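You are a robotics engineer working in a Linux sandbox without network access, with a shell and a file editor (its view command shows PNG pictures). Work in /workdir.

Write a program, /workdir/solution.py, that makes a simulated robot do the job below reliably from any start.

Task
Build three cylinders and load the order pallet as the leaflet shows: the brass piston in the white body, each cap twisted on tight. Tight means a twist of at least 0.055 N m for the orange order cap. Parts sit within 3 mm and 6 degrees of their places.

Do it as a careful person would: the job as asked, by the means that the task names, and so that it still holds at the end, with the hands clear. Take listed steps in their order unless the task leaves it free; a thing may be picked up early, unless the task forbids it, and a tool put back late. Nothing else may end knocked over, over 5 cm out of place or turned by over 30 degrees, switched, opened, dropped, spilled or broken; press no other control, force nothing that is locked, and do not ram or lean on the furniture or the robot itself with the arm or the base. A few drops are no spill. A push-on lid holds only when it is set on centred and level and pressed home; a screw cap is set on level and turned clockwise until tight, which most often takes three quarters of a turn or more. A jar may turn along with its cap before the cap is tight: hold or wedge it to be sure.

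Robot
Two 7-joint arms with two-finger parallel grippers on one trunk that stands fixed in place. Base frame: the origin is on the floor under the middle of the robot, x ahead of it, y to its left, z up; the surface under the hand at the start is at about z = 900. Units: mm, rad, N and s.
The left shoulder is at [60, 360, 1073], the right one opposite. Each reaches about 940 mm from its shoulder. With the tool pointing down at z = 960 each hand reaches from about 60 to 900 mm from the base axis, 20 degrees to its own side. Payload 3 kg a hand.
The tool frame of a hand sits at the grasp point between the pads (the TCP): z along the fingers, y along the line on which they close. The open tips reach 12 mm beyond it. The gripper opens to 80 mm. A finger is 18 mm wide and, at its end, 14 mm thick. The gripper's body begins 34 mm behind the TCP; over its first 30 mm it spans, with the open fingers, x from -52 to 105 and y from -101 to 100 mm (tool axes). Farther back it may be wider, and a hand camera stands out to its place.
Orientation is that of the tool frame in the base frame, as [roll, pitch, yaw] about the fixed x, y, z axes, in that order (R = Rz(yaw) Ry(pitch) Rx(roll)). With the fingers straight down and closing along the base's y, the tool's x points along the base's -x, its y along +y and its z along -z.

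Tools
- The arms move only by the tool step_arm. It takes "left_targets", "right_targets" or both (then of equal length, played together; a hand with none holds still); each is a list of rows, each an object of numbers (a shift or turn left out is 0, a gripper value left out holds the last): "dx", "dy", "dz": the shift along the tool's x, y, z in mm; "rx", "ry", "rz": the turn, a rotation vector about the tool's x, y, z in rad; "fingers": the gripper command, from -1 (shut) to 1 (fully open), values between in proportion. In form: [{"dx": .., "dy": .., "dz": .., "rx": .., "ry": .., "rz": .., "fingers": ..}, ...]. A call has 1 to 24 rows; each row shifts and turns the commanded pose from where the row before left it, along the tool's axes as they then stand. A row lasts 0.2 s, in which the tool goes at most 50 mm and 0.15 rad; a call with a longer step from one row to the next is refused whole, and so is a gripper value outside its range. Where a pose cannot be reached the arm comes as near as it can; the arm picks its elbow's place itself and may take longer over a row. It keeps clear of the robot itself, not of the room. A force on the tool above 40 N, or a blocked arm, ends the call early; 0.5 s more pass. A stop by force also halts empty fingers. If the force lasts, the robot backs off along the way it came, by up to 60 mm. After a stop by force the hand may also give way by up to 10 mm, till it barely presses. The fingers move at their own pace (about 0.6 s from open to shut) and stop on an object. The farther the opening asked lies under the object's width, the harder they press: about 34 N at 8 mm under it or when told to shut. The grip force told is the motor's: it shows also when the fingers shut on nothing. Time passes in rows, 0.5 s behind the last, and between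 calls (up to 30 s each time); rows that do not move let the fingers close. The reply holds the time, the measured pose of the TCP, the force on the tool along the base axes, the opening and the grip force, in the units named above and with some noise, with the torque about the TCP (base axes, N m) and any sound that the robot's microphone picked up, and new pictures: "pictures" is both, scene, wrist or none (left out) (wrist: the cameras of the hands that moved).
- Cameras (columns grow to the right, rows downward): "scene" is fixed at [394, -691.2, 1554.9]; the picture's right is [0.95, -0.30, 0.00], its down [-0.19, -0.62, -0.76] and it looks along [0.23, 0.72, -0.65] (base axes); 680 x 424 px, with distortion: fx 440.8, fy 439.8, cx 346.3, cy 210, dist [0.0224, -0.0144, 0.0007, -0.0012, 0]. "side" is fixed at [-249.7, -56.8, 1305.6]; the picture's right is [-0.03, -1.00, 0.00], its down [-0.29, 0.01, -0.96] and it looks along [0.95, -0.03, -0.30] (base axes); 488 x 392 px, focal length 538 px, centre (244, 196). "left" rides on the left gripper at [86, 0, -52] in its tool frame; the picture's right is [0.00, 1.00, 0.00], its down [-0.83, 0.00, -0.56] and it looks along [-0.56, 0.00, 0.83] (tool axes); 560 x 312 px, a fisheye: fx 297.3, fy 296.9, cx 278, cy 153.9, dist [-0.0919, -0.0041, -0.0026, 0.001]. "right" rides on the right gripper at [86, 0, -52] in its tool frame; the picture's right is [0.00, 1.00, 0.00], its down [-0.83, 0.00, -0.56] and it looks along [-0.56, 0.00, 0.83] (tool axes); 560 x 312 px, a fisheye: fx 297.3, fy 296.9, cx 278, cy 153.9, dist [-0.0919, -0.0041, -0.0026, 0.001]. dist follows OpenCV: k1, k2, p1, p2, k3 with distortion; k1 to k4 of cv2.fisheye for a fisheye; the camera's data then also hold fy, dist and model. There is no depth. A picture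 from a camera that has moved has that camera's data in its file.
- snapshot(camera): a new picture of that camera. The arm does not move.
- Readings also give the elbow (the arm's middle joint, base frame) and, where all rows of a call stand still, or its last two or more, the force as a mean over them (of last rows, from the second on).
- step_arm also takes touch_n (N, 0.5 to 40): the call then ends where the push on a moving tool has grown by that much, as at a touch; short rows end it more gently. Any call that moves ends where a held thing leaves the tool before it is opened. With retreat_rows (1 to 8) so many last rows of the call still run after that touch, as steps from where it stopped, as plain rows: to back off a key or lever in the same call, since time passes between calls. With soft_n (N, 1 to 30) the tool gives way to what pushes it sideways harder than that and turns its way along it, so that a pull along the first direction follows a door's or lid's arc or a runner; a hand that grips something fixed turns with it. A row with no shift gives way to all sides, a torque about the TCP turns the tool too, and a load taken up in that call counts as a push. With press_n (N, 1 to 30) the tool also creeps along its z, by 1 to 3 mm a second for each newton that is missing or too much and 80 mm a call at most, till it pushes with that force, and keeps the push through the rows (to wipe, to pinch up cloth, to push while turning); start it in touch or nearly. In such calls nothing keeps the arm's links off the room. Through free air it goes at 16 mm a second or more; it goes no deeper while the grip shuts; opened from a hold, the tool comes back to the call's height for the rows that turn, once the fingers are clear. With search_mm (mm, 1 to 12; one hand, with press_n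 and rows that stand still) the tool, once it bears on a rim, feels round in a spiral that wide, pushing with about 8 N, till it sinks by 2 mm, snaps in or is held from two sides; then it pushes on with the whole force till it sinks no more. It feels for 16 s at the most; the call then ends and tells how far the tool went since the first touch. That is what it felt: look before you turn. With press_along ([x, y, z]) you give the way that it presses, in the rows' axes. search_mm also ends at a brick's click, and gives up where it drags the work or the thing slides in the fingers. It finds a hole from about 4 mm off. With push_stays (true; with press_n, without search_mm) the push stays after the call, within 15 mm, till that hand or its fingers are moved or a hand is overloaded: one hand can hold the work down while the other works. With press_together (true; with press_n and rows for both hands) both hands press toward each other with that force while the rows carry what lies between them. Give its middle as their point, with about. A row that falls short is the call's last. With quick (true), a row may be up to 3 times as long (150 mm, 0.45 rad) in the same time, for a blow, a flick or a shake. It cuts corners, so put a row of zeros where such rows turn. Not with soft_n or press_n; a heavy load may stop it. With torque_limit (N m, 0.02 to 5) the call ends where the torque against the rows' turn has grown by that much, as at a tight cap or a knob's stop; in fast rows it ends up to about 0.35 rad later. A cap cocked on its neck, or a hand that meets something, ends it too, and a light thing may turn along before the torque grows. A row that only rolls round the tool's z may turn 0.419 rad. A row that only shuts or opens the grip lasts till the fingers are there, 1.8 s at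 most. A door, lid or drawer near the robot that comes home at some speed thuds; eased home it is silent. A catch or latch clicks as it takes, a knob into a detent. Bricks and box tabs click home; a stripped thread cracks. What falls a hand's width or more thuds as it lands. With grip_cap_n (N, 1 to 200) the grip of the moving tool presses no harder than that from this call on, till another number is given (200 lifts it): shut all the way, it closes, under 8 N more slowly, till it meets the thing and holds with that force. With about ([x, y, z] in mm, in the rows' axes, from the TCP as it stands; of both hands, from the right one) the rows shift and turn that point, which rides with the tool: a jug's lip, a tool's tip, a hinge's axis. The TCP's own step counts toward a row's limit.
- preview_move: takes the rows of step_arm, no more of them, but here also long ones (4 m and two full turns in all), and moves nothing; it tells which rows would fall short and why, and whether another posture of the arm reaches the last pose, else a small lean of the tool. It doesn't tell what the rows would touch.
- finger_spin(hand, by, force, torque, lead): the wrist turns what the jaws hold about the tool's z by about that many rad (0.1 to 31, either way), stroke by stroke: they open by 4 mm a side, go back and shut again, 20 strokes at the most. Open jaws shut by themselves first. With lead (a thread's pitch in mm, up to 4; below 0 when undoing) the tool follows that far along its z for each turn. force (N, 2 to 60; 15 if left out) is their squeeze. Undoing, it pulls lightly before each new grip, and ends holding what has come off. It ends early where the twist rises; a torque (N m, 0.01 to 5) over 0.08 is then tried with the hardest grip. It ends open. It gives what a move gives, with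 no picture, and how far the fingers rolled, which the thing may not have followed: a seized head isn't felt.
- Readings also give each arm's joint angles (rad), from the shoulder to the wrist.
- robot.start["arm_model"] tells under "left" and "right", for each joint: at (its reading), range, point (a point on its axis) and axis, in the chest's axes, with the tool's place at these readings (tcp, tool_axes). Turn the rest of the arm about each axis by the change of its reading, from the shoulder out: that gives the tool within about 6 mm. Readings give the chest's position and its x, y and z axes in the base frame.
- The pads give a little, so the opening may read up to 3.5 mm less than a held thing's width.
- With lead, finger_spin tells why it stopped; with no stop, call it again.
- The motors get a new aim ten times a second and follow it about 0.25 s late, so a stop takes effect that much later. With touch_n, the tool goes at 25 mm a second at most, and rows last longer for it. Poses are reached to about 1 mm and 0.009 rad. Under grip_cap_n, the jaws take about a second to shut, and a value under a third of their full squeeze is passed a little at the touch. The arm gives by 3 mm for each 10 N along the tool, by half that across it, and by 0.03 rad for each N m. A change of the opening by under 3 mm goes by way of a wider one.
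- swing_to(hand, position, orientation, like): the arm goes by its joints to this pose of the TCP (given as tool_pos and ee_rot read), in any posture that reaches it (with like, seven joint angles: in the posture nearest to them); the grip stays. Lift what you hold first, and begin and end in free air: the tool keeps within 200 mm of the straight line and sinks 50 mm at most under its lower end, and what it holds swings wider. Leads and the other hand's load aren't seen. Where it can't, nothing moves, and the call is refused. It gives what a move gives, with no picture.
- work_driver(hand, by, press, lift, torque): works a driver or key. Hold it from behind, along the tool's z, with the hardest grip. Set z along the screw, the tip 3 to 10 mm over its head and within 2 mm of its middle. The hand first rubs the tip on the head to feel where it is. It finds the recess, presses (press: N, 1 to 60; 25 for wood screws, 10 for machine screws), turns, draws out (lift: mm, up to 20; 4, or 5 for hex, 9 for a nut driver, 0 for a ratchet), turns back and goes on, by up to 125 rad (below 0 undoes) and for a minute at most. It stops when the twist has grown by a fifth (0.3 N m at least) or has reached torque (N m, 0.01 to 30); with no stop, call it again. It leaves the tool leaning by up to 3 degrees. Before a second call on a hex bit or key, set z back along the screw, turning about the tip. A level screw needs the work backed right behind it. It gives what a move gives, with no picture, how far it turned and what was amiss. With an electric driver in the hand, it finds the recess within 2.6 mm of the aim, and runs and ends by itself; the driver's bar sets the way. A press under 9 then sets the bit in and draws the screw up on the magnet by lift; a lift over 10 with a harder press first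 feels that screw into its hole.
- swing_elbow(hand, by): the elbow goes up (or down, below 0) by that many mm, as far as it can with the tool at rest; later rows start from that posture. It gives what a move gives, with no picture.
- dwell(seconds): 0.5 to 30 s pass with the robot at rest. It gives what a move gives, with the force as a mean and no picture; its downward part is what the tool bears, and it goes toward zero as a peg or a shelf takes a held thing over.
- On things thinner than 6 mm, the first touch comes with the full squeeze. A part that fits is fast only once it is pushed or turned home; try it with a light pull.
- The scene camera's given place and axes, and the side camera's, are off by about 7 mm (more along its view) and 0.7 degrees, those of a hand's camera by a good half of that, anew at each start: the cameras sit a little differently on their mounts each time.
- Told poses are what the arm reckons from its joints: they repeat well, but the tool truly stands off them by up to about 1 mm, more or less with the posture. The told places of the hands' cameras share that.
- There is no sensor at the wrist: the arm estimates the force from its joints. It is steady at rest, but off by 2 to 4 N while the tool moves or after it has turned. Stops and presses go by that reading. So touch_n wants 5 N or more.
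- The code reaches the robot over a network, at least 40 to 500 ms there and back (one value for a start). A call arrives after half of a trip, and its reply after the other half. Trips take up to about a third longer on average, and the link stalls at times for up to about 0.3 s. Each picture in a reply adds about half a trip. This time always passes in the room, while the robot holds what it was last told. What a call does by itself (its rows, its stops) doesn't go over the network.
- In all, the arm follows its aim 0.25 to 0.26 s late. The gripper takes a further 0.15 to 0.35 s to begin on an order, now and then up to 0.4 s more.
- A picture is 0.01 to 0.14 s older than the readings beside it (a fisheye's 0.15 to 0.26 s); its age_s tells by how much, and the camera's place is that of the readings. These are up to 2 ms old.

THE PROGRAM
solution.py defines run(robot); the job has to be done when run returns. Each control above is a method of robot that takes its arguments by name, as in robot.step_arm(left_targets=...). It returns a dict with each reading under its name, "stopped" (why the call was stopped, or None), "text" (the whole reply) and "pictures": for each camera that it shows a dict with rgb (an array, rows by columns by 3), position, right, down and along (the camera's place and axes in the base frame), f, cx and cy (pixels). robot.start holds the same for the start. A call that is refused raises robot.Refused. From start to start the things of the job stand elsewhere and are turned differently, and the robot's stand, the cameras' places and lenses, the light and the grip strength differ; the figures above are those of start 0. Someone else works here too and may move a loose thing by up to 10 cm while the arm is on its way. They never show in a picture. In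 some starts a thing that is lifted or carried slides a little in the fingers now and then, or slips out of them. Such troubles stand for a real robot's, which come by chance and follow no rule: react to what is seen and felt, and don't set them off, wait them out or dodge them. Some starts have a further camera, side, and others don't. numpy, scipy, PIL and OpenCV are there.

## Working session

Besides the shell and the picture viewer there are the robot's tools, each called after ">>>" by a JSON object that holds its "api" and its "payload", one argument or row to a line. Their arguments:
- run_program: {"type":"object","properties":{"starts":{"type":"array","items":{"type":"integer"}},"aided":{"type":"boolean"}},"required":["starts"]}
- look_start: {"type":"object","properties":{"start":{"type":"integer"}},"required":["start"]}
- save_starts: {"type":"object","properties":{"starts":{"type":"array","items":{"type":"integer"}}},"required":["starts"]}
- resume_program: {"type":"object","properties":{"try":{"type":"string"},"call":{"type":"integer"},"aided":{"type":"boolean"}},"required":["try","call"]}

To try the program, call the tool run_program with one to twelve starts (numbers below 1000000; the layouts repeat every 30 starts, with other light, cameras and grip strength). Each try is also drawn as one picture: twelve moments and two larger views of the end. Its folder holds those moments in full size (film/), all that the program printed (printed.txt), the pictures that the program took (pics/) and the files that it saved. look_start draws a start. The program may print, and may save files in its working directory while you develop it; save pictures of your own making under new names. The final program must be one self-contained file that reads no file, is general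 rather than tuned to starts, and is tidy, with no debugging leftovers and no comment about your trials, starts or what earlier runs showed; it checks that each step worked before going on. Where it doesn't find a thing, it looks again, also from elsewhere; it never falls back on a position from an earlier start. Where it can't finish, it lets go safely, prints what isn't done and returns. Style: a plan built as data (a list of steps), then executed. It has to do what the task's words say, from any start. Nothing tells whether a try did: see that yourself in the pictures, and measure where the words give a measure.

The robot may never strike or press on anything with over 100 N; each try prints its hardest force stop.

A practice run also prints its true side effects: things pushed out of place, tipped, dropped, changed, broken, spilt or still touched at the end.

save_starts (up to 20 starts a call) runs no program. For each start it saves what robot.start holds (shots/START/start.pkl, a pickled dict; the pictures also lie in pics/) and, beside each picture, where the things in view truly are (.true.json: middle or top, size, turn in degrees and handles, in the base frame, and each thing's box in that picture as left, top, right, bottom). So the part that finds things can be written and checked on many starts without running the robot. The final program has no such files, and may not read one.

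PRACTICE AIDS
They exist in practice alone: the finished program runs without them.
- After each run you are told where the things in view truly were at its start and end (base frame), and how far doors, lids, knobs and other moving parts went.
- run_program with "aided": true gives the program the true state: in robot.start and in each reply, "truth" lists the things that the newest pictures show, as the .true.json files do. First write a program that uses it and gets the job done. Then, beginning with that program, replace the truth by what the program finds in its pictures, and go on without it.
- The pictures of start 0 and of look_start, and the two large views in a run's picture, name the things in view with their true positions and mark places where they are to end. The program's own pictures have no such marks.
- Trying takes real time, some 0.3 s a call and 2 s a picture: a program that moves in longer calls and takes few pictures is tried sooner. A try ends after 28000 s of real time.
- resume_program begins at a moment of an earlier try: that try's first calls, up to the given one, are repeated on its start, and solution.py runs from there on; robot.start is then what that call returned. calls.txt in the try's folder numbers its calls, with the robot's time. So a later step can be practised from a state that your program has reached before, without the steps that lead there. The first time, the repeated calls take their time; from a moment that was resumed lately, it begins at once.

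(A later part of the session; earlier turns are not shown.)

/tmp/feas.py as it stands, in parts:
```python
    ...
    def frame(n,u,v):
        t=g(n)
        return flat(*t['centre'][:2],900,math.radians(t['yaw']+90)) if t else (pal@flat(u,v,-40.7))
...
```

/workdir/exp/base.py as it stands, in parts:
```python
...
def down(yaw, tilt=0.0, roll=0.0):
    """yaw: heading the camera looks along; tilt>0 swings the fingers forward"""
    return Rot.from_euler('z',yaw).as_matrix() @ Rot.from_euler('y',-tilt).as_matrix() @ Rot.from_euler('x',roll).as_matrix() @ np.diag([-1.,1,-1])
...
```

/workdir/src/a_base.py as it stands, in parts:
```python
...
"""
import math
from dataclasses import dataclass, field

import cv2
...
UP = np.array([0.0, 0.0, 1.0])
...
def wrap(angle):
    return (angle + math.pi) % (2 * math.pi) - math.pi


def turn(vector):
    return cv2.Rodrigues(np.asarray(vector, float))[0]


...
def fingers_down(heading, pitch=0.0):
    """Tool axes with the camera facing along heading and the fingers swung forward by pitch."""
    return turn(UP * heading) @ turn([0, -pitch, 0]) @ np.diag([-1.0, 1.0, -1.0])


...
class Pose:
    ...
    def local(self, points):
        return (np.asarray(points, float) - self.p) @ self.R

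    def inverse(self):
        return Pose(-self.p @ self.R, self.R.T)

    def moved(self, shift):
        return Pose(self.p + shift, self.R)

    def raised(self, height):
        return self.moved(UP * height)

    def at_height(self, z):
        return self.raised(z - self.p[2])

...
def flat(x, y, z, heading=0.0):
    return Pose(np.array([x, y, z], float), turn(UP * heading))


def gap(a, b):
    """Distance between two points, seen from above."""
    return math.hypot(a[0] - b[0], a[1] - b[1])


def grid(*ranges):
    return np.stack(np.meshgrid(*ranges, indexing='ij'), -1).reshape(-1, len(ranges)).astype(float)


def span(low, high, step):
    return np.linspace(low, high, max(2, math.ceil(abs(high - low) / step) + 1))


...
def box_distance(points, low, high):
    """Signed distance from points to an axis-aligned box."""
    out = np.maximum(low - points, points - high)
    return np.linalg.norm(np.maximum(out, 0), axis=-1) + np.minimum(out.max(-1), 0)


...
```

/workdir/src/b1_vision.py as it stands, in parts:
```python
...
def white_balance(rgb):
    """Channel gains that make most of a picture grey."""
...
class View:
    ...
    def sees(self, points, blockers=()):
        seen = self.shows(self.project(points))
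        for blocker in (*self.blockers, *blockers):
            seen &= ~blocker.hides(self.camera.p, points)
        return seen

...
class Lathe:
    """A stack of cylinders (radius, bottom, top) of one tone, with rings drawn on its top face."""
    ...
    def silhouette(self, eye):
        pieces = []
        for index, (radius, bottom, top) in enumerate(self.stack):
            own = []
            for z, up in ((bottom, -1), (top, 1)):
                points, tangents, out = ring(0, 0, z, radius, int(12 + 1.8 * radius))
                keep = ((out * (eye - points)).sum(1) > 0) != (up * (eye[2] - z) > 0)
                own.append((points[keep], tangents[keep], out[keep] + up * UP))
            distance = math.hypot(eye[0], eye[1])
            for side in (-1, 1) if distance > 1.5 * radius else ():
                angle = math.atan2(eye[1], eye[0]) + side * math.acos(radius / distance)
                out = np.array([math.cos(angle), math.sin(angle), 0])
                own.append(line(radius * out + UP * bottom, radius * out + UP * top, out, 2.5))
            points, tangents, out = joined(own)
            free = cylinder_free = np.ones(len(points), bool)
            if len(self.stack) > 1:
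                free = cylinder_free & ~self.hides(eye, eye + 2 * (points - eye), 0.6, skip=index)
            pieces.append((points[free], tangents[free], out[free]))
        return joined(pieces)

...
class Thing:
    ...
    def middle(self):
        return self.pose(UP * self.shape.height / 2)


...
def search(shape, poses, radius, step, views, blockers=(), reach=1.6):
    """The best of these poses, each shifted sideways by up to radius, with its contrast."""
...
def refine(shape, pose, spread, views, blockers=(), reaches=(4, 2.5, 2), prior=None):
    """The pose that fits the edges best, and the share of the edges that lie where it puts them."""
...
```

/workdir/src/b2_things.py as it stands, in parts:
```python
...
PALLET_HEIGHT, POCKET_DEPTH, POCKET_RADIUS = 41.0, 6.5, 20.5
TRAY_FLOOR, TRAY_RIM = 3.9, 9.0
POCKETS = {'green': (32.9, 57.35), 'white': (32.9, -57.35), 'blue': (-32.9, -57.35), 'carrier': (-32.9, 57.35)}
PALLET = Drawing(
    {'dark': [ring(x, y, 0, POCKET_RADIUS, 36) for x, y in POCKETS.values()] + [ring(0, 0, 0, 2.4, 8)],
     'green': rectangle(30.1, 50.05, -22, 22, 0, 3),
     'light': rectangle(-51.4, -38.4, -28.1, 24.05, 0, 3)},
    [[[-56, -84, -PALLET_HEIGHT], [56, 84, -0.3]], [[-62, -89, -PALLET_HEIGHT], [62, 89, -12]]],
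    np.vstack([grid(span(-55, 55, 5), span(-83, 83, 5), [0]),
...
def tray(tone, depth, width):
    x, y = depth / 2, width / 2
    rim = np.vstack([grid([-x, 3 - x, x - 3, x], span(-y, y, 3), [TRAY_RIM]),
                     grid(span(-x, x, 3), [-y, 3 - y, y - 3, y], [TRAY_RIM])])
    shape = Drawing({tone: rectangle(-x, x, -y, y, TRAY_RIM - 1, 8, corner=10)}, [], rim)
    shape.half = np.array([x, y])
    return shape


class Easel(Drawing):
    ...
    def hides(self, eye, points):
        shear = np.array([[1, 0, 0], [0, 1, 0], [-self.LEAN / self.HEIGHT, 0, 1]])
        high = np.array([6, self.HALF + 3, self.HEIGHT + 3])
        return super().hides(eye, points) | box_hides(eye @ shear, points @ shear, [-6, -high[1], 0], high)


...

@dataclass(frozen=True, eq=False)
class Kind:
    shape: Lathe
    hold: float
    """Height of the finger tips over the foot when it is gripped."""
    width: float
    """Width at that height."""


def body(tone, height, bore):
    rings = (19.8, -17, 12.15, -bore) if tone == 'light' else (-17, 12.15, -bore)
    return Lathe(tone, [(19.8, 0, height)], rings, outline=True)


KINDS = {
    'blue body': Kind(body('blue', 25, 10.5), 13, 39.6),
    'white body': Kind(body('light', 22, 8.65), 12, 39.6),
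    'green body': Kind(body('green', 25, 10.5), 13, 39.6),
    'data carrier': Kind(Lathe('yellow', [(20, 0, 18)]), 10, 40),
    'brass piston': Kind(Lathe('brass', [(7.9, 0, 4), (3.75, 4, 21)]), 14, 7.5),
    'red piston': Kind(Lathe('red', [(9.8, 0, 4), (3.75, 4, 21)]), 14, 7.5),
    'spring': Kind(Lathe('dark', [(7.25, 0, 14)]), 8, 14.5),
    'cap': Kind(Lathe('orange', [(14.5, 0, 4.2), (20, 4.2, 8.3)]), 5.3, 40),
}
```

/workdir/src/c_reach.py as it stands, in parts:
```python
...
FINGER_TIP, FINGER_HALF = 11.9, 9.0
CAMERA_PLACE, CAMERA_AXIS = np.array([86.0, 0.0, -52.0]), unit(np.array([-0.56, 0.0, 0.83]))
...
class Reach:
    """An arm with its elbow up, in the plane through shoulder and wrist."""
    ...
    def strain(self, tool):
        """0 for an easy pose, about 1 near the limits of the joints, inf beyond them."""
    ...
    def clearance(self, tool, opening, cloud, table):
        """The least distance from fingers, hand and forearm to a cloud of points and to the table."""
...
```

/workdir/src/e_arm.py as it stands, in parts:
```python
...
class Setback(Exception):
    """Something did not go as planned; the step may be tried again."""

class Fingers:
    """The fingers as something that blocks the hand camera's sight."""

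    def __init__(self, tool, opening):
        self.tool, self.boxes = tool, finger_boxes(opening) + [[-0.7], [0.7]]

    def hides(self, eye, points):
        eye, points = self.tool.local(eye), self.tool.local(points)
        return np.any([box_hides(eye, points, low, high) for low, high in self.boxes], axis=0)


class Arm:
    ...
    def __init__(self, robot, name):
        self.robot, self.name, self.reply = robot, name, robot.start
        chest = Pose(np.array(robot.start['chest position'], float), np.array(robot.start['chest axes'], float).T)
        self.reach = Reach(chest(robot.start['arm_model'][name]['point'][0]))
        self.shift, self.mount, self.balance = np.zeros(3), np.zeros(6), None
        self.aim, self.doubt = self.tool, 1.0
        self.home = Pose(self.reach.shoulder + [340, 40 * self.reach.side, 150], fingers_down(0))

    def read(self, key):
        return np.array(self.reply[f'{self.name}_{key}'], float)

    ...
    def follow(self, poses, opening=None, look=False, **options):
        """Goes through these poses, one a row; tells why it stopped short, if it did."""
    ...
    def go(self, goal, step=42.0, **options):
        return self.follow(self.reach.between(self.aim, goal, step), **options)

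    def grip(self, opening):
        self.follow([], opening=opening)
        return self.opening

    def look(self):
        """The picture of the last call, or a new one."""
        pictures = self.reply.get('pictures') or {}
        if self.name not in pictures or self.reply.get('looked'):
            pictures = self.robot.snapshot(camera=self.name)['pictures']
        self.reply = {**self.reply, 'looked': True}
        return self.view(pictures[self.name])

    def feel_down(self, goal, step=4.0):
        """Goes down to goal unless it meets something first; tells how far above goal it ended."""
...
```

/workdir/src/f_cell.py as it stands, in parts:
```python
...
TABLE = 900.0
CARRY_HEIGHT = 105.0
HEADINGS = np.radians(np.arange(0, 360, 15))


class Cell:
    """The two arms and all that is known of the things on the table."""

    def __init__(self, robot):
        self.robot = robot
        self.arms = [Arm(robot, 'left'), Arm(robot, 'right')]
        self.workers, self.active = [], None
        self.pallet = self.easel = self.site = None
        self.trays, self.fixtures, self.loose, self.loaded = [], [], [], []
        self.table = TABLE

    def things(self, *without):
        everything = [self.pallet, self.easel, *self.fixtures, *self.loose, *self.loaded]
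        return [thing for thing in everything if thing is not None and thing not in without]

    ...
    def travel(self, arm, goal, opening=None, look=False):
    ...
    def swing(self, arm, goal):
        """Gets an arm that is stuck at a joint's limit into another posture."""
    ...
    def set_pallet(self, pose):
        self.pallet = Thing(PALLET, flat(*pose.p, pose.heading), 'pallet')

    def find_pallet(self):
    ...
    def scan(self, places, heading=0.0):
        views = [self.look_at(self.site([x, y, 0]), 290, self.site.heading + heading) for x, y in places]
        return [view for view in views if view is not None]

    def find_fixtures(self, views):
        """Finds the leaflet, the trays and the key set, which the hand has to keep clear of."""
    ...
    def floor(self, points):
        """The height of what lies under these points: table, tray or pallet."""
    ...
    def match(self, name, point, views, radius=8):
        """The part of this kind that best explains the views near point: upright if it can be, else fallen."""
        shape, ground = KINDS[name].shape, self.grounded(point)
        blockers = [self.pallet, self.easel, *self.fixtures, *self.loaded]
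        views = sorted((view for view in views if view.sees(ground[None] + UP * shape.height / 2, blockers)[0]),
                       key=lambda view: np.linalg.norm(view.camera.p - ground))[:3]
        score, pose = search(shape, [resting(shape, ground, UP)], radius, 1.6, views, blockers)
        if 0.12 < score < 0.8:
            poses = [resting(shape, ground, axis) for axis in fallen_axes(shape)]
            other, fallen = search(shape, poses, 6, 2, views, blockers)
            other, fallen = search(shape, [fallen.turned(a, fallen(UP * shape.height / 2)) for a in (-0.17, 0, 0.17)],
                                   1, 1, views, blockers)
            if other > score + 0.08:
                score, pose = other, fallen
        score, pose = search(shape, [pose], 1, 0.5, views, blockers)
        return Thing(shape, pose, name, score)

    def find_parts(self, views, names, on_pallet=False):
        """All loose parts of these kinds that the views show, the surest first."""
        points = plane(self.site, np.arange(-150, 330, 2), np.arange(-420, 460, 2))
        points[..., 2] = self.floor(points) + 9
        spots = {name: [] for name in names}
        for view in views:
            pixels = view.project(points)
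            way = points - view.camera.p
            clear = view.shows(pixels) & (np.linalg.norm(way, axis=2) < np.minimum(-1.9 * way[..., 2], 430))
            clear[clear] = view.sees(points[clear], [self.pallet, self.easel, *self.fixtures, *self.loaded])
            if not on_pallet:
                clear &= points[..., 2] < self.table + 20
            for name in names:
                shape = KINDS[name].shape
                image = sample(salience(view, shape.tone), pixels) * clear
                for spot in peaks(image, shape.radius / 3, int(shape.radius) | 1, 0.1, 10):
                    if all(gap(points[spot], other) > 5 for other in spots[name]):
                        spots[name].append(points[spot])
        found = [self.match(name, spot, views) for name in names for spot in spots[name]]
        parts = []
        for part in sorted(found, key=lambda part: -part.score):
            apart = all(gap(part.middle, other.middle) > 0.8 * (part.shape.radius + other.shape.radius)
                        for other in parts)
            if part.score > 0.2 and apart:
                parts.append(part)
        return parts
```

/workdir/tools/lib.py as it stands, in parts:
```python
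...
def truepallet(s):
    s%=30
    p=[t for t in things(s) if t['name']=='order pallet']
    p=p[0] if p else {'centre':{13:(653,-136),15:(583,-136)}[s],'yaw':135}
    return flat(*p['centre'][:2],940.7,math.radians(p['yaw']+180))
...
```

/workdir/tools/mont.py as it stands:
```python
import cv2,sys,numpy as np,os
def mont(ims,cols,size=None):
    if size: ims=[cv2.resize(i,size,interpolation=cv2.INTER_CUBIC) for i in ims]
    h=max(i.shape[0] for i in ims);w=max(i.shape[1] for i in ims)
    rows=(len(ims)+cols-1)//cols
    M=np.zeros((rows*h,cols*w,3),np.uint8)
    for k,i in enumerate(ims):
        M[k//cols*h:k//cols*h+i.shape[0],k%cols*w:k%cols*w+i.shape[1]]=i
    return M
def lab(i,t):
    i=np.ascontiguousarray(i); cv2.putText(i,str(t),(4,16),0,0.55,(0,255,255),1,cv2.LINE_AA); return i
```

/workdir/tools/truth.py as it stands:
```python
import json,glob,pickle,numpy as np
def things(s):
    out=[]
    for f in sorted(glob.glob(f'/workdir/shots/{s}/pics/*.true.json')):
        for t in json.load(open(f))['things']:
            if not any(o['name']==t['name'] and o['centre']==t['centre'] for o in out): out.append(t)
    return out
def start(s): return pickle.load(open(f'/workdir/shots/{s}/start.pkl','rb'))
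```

View /tmp/a.png

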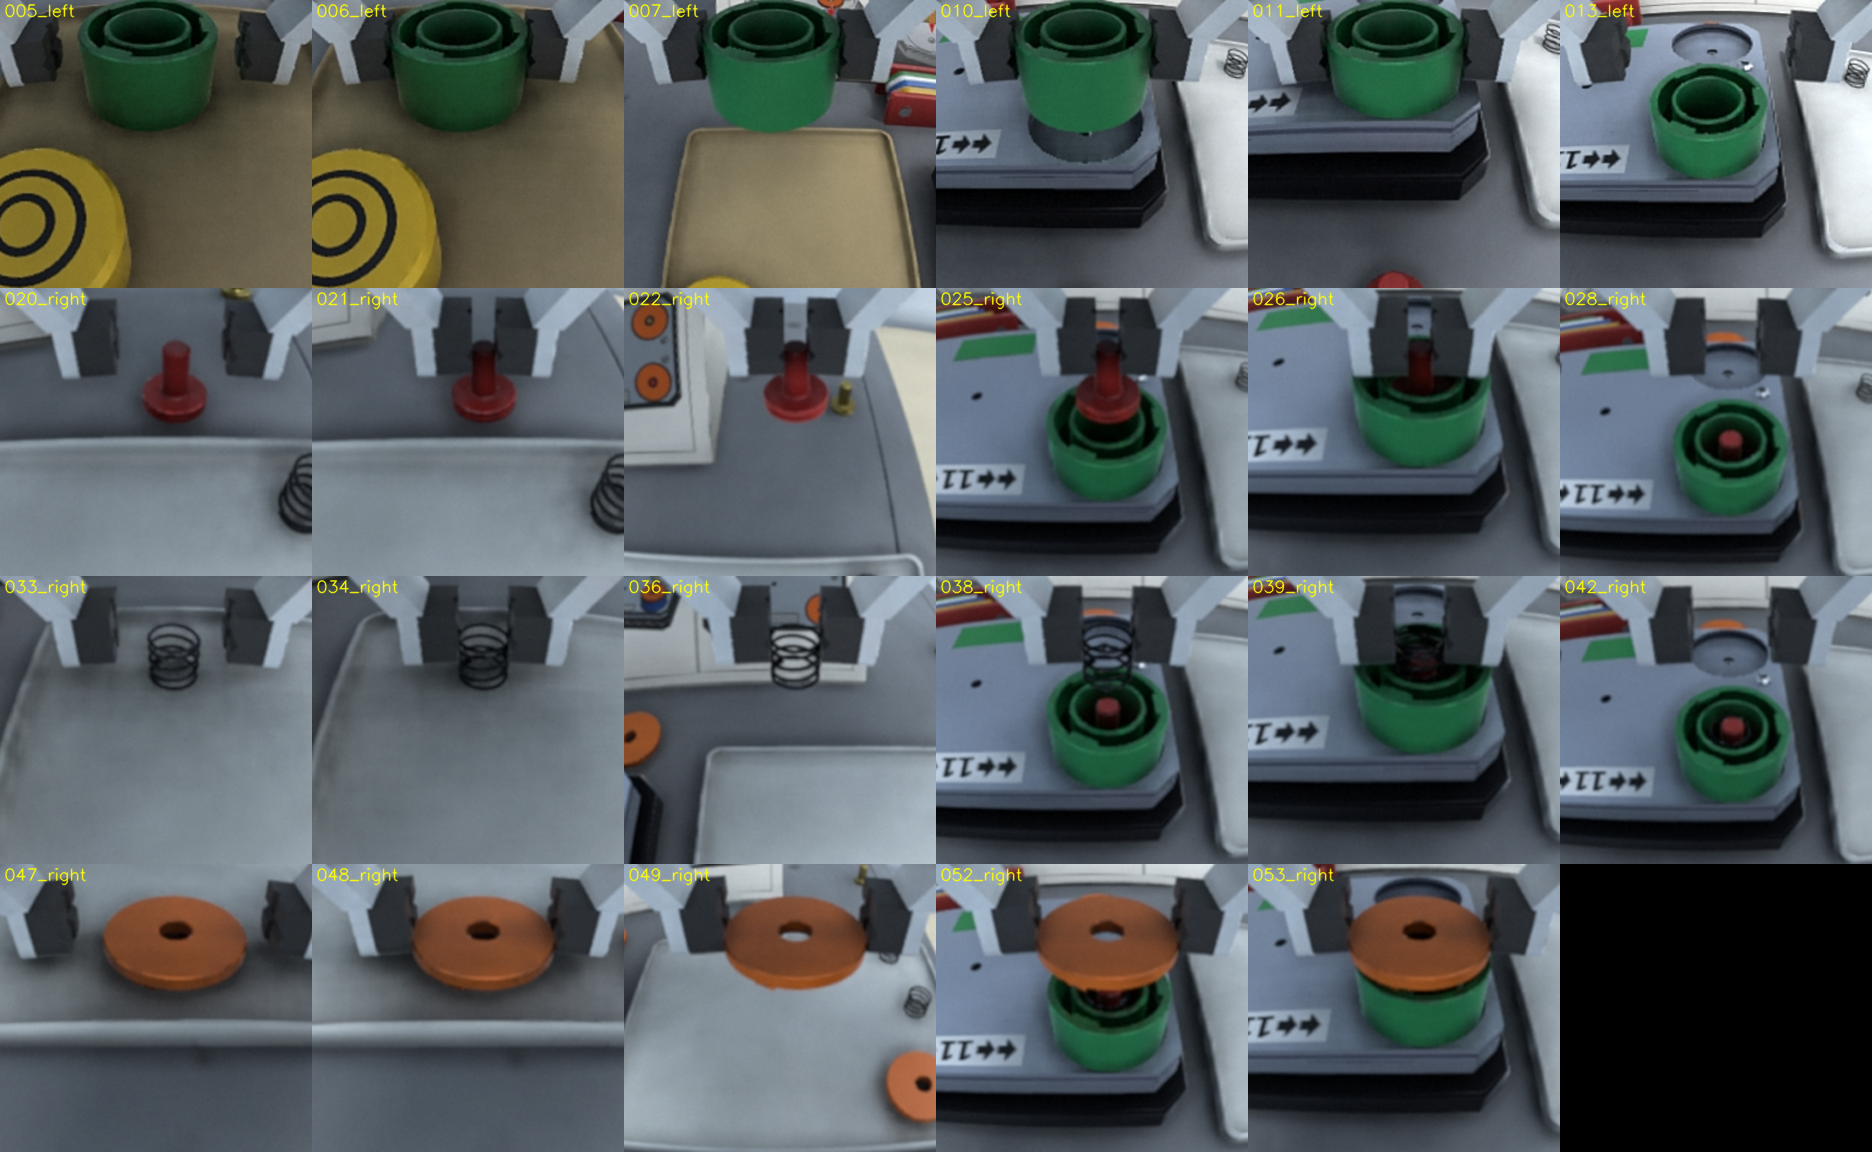

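```bash
cd /workdir && python3 - <<'E'
import re
def sub(f,a,b,n=1):
    s=open(f).read(); assert a in s,(f,a); open(f,'w').write(s.replace(a,b,n))
sub('src/b1_vision.py','''            free = cylinder_free = np.ones(len(points), bool)
            if len(self.stack) > 1:
                free = cylinder_free & ~self.hides(eye, eye + 2 * (points - eye), 0.6, skip=index)
''','''            free = ~self.hides(eye, eye + 2 * (points - eye), 0.6, skip=index)
''')
sub('src/b2_things.py','''    rim = np.vstack([grid([-x, 3 - x, x - 3, x], span(-y, y, 3), [TRAY_RIM]),
                     grid(span(-x, x, 3), [-y, 3 - y, y - 3, y], [TRAY_RIM])])''',
'''    rim = np.vstack([grid([-x, 3 - x, x - 3, x], span(-y, y, 3), [TRAY_RIM - 1.5]),
                     grid(span(-x, x, 3), [-y, 3 - y, y - 3, y], [TRAY_RIM - 1.5])])''')
sub('src/e_arm.py','''        self.shift, self.mount, self.balance = np.zeros(3), np.zeros(6), None
''','''        self.shift, self.mount = np.zeros(3), np.zeros(6)
        self.balance = white_balance(robot.start['pictures'][name]['rgb'])
''')
sub('src/a_base.py','import math\n','import math\nfrom collections import Counter\n')
sub('src/f_cell.py','''        self.pallet = Thing(PALLET, flat(*pose.p, pose.heading), 'pallet')
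''','''        """Notes where the pallet is now; its load goes along."""
        pose = flat(*pose.p, pose.heading)
        for thing in self.loaded:
            thing.pose = pose @ self.pallet.pose.inverse() @ thing.pose
        self.pallet = Thing(PALLET, pose, 'pallet')
''')
sub('src/f_cell.py','''        self.trays, self.fixtures, self.loose, self.loaded = [], [], [], []
        self.table = TABLE
''','''        self.trays, self.fixtures, self.loose = [], [], []
        self.stacks = {pocket: [] for pocket in POCKETS}
        self.table = TABLE

    @property
    def loaded(self):
        return [part for stack in self.stacks.values() for part in stack]
''')
sub('src/f_cell.py','''        parts = []
        for part in sorted(found, key=lambda part: -part.score):
            apart = all(gap(part.middle, other.middle) > 0.8 * (part.shape.radius + other.shape.radius)
                        for other in parts)
            if part.score > 0.2 and apart:
                parts.append(part)
        return parts
''','''        parts = []
        for part in sorted(found, key=lambda part: -part.score):
            if part.score > 0.3 and self.has_room(part, [*parts, *self.loose, *self.loaded]):
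                parts.append(part)
        return parts

    def has_room(self, part, others):
        """Whether a part can be there at all, with the other things where they are."""
        boxes = [box_distance(thing.pose.local(part.middle), *box)
                 for thing in (self.easel, *self.fixtures) for box in thing.shape.boxes]
        return min(boxes) > 3 and all(gap(part.middle, other.middle) > 0.6 * (part.shape.radius + other.shape.radius)
                                      for other in others)

    def missing(self, needed):
        return needed - Counter(part.name for part in (*self.loose, *self.loaded))

    def add_parts(self, views, needed, least, on_pallet):
        for part in self.find_parts(views, list(self.missing(needed)), on_pallet):
            if part.score > least and self.missing(needed)[part.name]:
                self.loose.append(part)

    def survey(self, needed):
        """Finds the loose parts anew, from more and more places as long as one is missing."""
        self.loose, views = [], []
        for heading, places in SURVEYS:
            views += self.scan(places, heading)
            if len(self.fixtures) < 3:
                self.find_fixtures(views)
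            self.add_parts(views, needed, SURE, bool(self.loaded))
            if not self.missing(needed):
                return
        self.add_parts(views, needed, 0, True)

    def seek(self, needed, near):
        """Looks for missing parts round a point, and then everywhere."""
        views = []
        for heading in (0, 0.9, -0.9):
            views += self.scan([self.site.local(near)[:2]], heading)
            self.add_parts(views, needed, SURE, True)
            if not self.missing(needed):
                return
        self.survey(needed)
''')
sub('src/f_cell.py','''HEADINGS = np.radians(np.arange(0, 360, 15))
''','''HEADINGS = np.radians(np.arange(0, 360, 15))
SURE = 0.6
# headings to look from and places to look at, both in the pallet's frame
SURVEYS = [
    (0.0, [(0, 260), (130, 260), (100, 20), (-30, 20), (-10, -210), (160, -230)]),
    (0.9, [(200, -240), (60, -300), (-60, -150), (90, -40), (-60, 120), (60, 200), (100, 350)]),
    (-0.9, [(200, 320), (0, 350), (80, 120), (-70, 20), (90, -40), (20, -180), (100, -330)]),
]
''')
sub('src/f_cell.py','''            if other > score + 0.08:
                score, pose = other, fallen
        score, pose = search(shape, [pose], 1, 0.5, views, blockers)
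        return Thing(shape, pose, name, score)''','''            if other > score + 0.08:
                score, pose = other, fallen
        score, pose = search(shape, [pose], 1, 0.5, views, blockers)
        return Thing(shape, pose, name, score)''')
E
cat > src/g_hands.py <<'E'

# ---------------------------------------------------------------- handling the parts

FINE_HEADINGS = np.radians(np.arange(0, 360, 10))
PITCHES = (0, 0.1, -0.1, 0.2, -0.2, 0.3, -0.3, 0.4, -0.4)
STEEP_PITCHES = (0.5, -0.5, -0.6, -0.7, -0.8)
HIGH_LOOK = 75.0


@dataclass
class Grasp:
    cost: float
    arm: Arm = None
    part: Thing = None
    tool: Pose = None
    opening: float = 0.0


NO_GRASP = Grasp(math.inf)


def finger_drop(R):
    """How far the lowest corner of the finger tips lies under the TCP."""
    return -FINGER_TIP * R[2, 2] + FINGER_HALF * abs(R[2, 0])


def gripping(part, heading, pitch):
    """The tool pose that grips a standing part."""
    R = fingers_down(heading, pitch)
    upright = Pose(part.pose.p, swing(UP, part.pose.axis))
    return upright @ Pose(UP * KINDS[part.name].hold - FINGER_TIP * R[:, 2], R)


class Hands(Cell):
    """Picks parts up and sets them down."""

    def __init__(self, robot):
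        super().__init__(robot)
        self.held = None
        """The part in the active hand, with its pose in the tool frame."""

    # choosing poses

    def rate(self, arm, tool, opening, cloud, limit=math.inf):
        """How awkward a pose is: 0 if it is easy, inf if it cannot be taken or is worse than limit."""
        cost = arm.reach.strain(tool)
        if cost < limit:
            cost = max(cost, arm.reach.strain(tool.at_height(self.table + CARRY_HEIGHT)))
        if cost >= limit:
            return math.inf
        room = arm.reach.clearance(tool, opening, cloud, self.table)
        return cost + 0.4 * max(0, 8 - room) if room > 1.2 else math.inf

    def best_grasp(self, arm, part, tools, cloud):
        best, blockers, width = NO_GRASP, self.things(part), KINDS[part.name].width
        for tool in tools:
            turning = 0.05 * abs(wrap(tool.heading - self.site.heading))
            for opening, tight in ((width + 14, 0), (width + 6, 0.8)):
                cost = turning + tight + self.rate(arm, tool, opening, cloud, best.cost - turning - tight)
                if cost < best.cost:
                    eye = tool.raised(40)(CAMERA_PLACE)
                    cost += 1.5 * any(thing.hides(eye, part.middle[None])[0] for thing in blockers)
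                if cost < best.cost:
                    best = Grasp(cost, arm, part, tool, opening)
        return best

    def best_setting(self, arm, name, held, goal, cloud):
        """The cost and the tool pose for setting a held part upright at goal."""
        best = math.inf, None
        for heading in HEADINGS:
            tool = flat(*goal, heading) @ held.inverse()
            turning = 0.05 * abs(wrap(tool.heading - self.site.heading))
            cost = turning + self.rate(arm, tool, KINDS[name].width + 9, cloud, best[0] - turning)
            if cost < best[0]:
                best = cost, tool
        return best

    def plan_move(self, part, goal, goal_cloud, pitches):
        """The grasp with which one arm can best take a standing part to goal."""
        best, cloud = NO_GRASP, self.cloud(part)
        for pitch in pitches:
            for arm in self.workers:
                extra = 5 * abs(pitch) + 0.3 * (arm is not self.active)
                if extra >= best.cost:
                    continue
                held = gripping(Thing(part.shape, flat(0, 0, 0), part.name), 0, pitch).inverse()
                extra += self.best_setting(arm, part.name, held, goal, goal_cloud)[0]
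                if extra >= best.cost:
                    continue
                grasp = self.best_grasp(arm, part, [gripping(part, h, pitch) for h in FINE_HEADINGS], cloud)
                if grasp.cost + extra < best.cost:
                    best = Grasp(grasp.cost + extra, arm, part, grasp.tool, grasp.opening)
        return best

    # picking up

    def settle(self, part, pose):
        """The pose moved up or down so that the part rests on what is under it."""
        feet = pose(part.shape.cloud)
        lowest = feet[feet[:, 2].argmin()] if pose.lean > 0.05 else pose.p
        return pose.raised(float(self.floor(lowest)) - lowest[2])

    def measure(self, part, views, radius):
        """Corrects a loose part's pose from close views; tells whether the part is there."""
        shape, blockers = part.shape, self.things(part)
        score, pose = search(shape, [part.pose], radius, 1, views, blockers, 2.5)
        tilt = 0.1 if part.name == 'cap' or pose.lean > 0.5 else 0.0
        for depth, reaches in ((2 if tilt else 0.5, (5, 3)), (0.5, (2.5, 2))):
            pose, share = refine(shape, pose, [3, 3, depth, tilt, tilt, 0], views, blockers, reaches)
            if pose.lean < 0.06:
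                pose, tilt = Pose(pose.p), 0.0
            if depth > 1:
                pose = self.settle(part, pose)
        if score < 0.3 or share < 0.4:
            return False
        part.pose = pose
        return True

    def pick(self, grasp):
        """Looks at the part twice on the way down, grips it and checks the width."""
        arm, part, kind = grasp.arm, grasp.part, KINDS[grasp.part.name]
        heading, pitch = grasp.tool.heading, math.asin(-(grasp.tool.R[:, 0] @ part.pose.axis))
        self.travel(arm, grasp.tool.raised(HIGH_LOOK), opening=grasp.opening + 20, look=True)
        views = [arm.look()]
        if not self.measure(part, views, 7):
            raise Gone(part)
        tool, over = gripping(part, heading, pitch), kind.shape.height - kind.hold + 12
        self.move(arm, tool.raised(over + 6), opening=grasp.opening, look=True)
        views.append(arm.look())
        seen = search(part.shape, [part.pose], 2, 1, views[1:], self.things(part), 2.5)[0]
        if seen < 0.25 and views[1].sees(part.middle[None], self.things(part))[0] or not self.measure(part, views, 2):
            raise Gone(part)
        tool = gripping(part, heading, pitch)
        self.move(arm, tool.raised(over))
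        if arm.feel_down(tool) > 2:
            self.move(arm, tool.raised(HIGH_LOOK))
            raise Gone(part)
        at = arm.tool
        if abs(arm.grip(0) - kind.width + 1) > 3:
            arm.grip(grasp.opening)
            self.move(arm, tool.raised(HIGH_LOOK))
            raise Gone(part)
        self.loose.remove(part)
        self.held = Thing(part.shape, at.inverse() @ Pose(part.pose.p, part.pose.R @ turn(UP * heading)), part.name)

    def move(self, arm, goal, **options):
        stopped = arm.go(goal, **options)
        if stopped:
            raise Setback(stopped)

    # setting down

    def measure_held(self, arm, view):
        """Corrects the held part's pose in the hand from a picture; returns the part in the room."""
        if arm.opening < KINDS[self.held.name].width - 4:
            raise Setback('the part has slipped out')
        shape, expected = self.held.shape, view.tool @ self.held.pose
        pose, share = refine(shape, expected, [1.5, 0.7, 0.6, 0.005, 0.02, 0], [view], (), (6, 3, 2))
        self.held.pose, self.held.score = view.tool.inverse() @ pose, share
        return Thing(shape, pose)

    def measure_pallet(self, view, *blockers):
        """Corrects the pallet's pose from a close view, or finds it again if it was moved."""
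        blockers = [*self.loaded, *blockers]
        pose, share = refine(PALLET, self.pallet.pose, [2, 2, 1, 0, 0, 0.02], [view], blockers, (6, 3, 2))
        if share < 0.5:
            raise Setback('the pallet is not where it was')
        self.set_pallet(pose)

    def mouth(self, pocket):
        """The middle of the opening that the next part goes into."""
        stack = self.stacks[pocket]
        return stack[0].pose(UP * stack[0].shape.height) if stack else self.pallet.pose([*POCKETS[pocket], 0])

    def measure_mouth(self, pocket, view, *blockers):
        self.measure_pallet(view, *blockers)
        if self.stacks[pocket]:
            body, others = self.stacks[pocket][0], [part for part in self.loaded if part not in self.stacks[pocket]]
            seat = self.pallet.pose @ flat(*POCKETS[pocket], -POCKET_DEPTH)
            body.pose, body.score = refine(body.shape, seat, [0.6, 0.6, 0, 0, 0, 0], [view],
                                           [self.plate(), *others, *blockers], (4, 2.5, 2))
            if body.score < 0.35:
                raise Setback(f'the {body.name} is not in its pocket')

    def plate(self):
        return self.pallet

    def place(self, pocket):
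        """Lowers the held part into the pocket, or into the body that stands there, and lets go."""
        arm, name, kind = self.active, self.held.name, KINDS[self.held.name]
        cloud = self.cloud(self.pallet, *self.stacks[pocket])
        cost, tool = self.best_setting(arm, name, self.held.pose, self.mouth(pocket), cloud)
        if tool is None:
            raise Setback('the place cannot be reached')
        heading = (tool @ self.held.pose).heading

        def over(height):
            return flat(*self.mouth(pocket), heading).raised(height) @ self.held.pose.inverse()

        self.travel(arm, over(22), look=True)
        view = arm.look()
        self.measure_mouth(pocket, view, self.measure_held(arm, view))
        self.move(arm, over(8), look=True)
        view = arm.look()
        self.measure_mouth(pocket, view, self.measure_held(arm, view))
        self.move(arm, over(4))
        depth = min(kind.sink + 1.5, over(0).p[2] - finger_drop(over(0).R) - self.mouth(pocket)[2] - 1)
        if name == 'cap':
            depth = kind.sink + 1.5
        short = arm.feel_down(over(-depth), 2)
        if depth - short < kind.entered:
            arm.follow([], press_n=8, search_mm=3, press_along=(-arm.tool.R[2]).tolist())
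        self.stacks[pocket].append(Thing(kind.shape, Pose(self.mouth(pocket) - UP * kind.sink), name))
        self.held = None
        arm.grip(kind.width + 9)
        self.move(arm, arm.tool.raised(50), look=True)
        return arm.look()
E
python3 - <<'E'
def sub(f,a,b,n=1):
    s=open(f).read(); assert a in s,(f,a); open(f,'w').write(s.replace(a,b,n))
f='/workdir/src/b2_things.py'
s=open(f).read()
i=s.index('@dataclass(frozen=True, eq=False)\nclass Kind')
s=s[:i]+'''@dataclass(frozen=True, eq=False)
class Kind:
    shape: Lathe
    hold: float  # height of the finger tips over the foot when it is gripped
    width: float  # width at that height
    entered: float  # how far the foot is under the rim of its place once it is surely in
    sink: float  # and how far once it is seated


def body(tone, height, bore):
    rings = (19.8, -17, 12.15, -bore) if tone == 'light' else (-17, 12.15, -bore)
    return Lathe(tone, [(19.8, 0, height)], rings)


KINDS = {
    'blue body': Kind(body('blue', 25, 10.5), 13, 39.6, 4, POCKET_DEPTH),
    'white body': Kind(body('light', 22, 8.65), 12, 39.6, 4, POCKET_DEPTH),
    'green body': Kind(body('green', 25, 10.5), 13, 39.6, 4, POCKET_DEPTH),
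    'data carrier': Kind(Lathe('yellow', [(20, 0, 18)]), 10, 40, 4, POCKET_DEPTH),
    'brass piston': Kind(Lathe('brass', [(7.9, 0, 4), (3.75, 4, 21)]), 14, 7.5, 5, 19.5),
    'red piston': Kind(Lathe('red', [(9.8, 0, 4), (3.75, 4, 21)]), 14, 7.5, 5, 22.5),
    'spring': Kind(Lathe('dark', [(7.25, 0, 14)]), 8, 14.5, 2.5, 17),
    'cap': Kind(Lathe('orange', [(14.5, 0, 4.2), (20, 4.2, 8.3)]), 5.3, 40, -1.2, 4.2),
}
'''
open(f,'w').write(s)
sub('/workdir/src/e_arm.py','''class Fingers:''','''class Gone(Setback):
    """A part is not where it was thought to be."""

    def __init__(self, part):
        super().__init__(f'the {part.name} is not where it was seen')
        self.part = part


class Fingers:''')
E
python3 - <<'E'
exec(open('/workdir/tools/lib.py').read())
# pitch-0 twist reach over all layouts
arms={'l':Reach([60,360,1073]),'r':Reach([60,-360,1073])}
for s in range(30):
    P=truepallet(s); o=[]
    for k in ('blue','white','green'):
        p=P([*POCKETS[k],32]); 
        o.append(min((min(A.strain(Pose(p+UP*35,fingers_down(h))) for h in HEADINGS),n,round(gap(p,A.shoulder))) for n,A in arms.items()))
    if max(x[0] for x in o)>0: print(s,o)
E
```

```text
2 [(inf, 'l', 270), (0.0, 'l', 334), (0.0, 'l', 369)]
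25 [(0.0, 'l', 697), (0.0, 'l', 762), (np.float64(0.4770001176924031), 'r', 775)]
```

```bash
cd /workdir && python3 - <<'E'
exec(open('/workdir/tools/lib.py').read())
S=start(2); m=S['arm_model']['left']
for k in m: print(k,np.array(m[k]))
for s in range(30):
    P=truepallet(s); print(s,P.p[:2],round(math.degrees(P.heading)),end=' | ')
E
```

```text
at [-0.3  -0.9  -0.06  2.61 -0.04  1.43 -0.33]
range [[-2.86  2.86]
 [-1.73  1.73]
 [-2.86  2.86]
 [ 0.1   3.04]
 [-2.86  2.86]
 [-0.58  3.12]
 [-3.65  2.08]]
point [[  60.   360.     0. ]
 [  60.   360.     0. ]
 [-176.5  285.8  196. ]
 [-129.1  305.5  260.6]
 [ 240.   436.8  288. ]
 [ 240.   436.8  288. ]
 [ 323.5  465.5  181.2]]
axis [[ 0.    0.   -1.  ]
 [-0.3   0.95  0.  ]
 [ 0.75  0.23 -0.62]
 [-0.33  0.94 -0.04]
 [-0.94 -0.32  0.14]
 [-0.33  0.95 -0.  ]
 [-0.    0.    1.  ]]
slides [False False False False False False False]
tcp [323.8 465.4  81.2]
tool_axes [[-1. -0. -0.]
 [-0.  1. -0.]
 [ 0. -0. -1.]]
0 [618. -30.] -45 | 1 [653. -65.] -45 | 2 [358. 466.] 0 | 3 [408. 366.] 0 | 4 [618. -30.] -45 | 5 [583. -65.] -45 | 6 [ 547. -101.] -45 | 7 [653. -65.] -45 | 8 [408. 366.] 0 | 9 [689.  41.] -45 | 10 [408. 366.] 0 | 11 [583. -65.] -45 | 12 [653.   6.] -45 | 13 [ 653. -136.] -45 | 14 [618. -30.] -45 | 15 [ 583. -136.] -45 | 16 [408. 366.] 0 | 17 [458. 466.] 0 | 18 [618. -30.] -45 | 19 [ 547. -101.] -45 | 20 [508. 366.] 0 | 21 [408. 366.] 0 | 22 [618. -30.] -45 | 23 [408. 416.] 0 | 24 [ 618. -101.] -45 | 25 [689. -30.] -45 | 26 [689.  41.] -45 | 27 [458. 416.] 0 | 28 [ 618. -101.] -45 | 29 [583. -65.] -45 | 
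```

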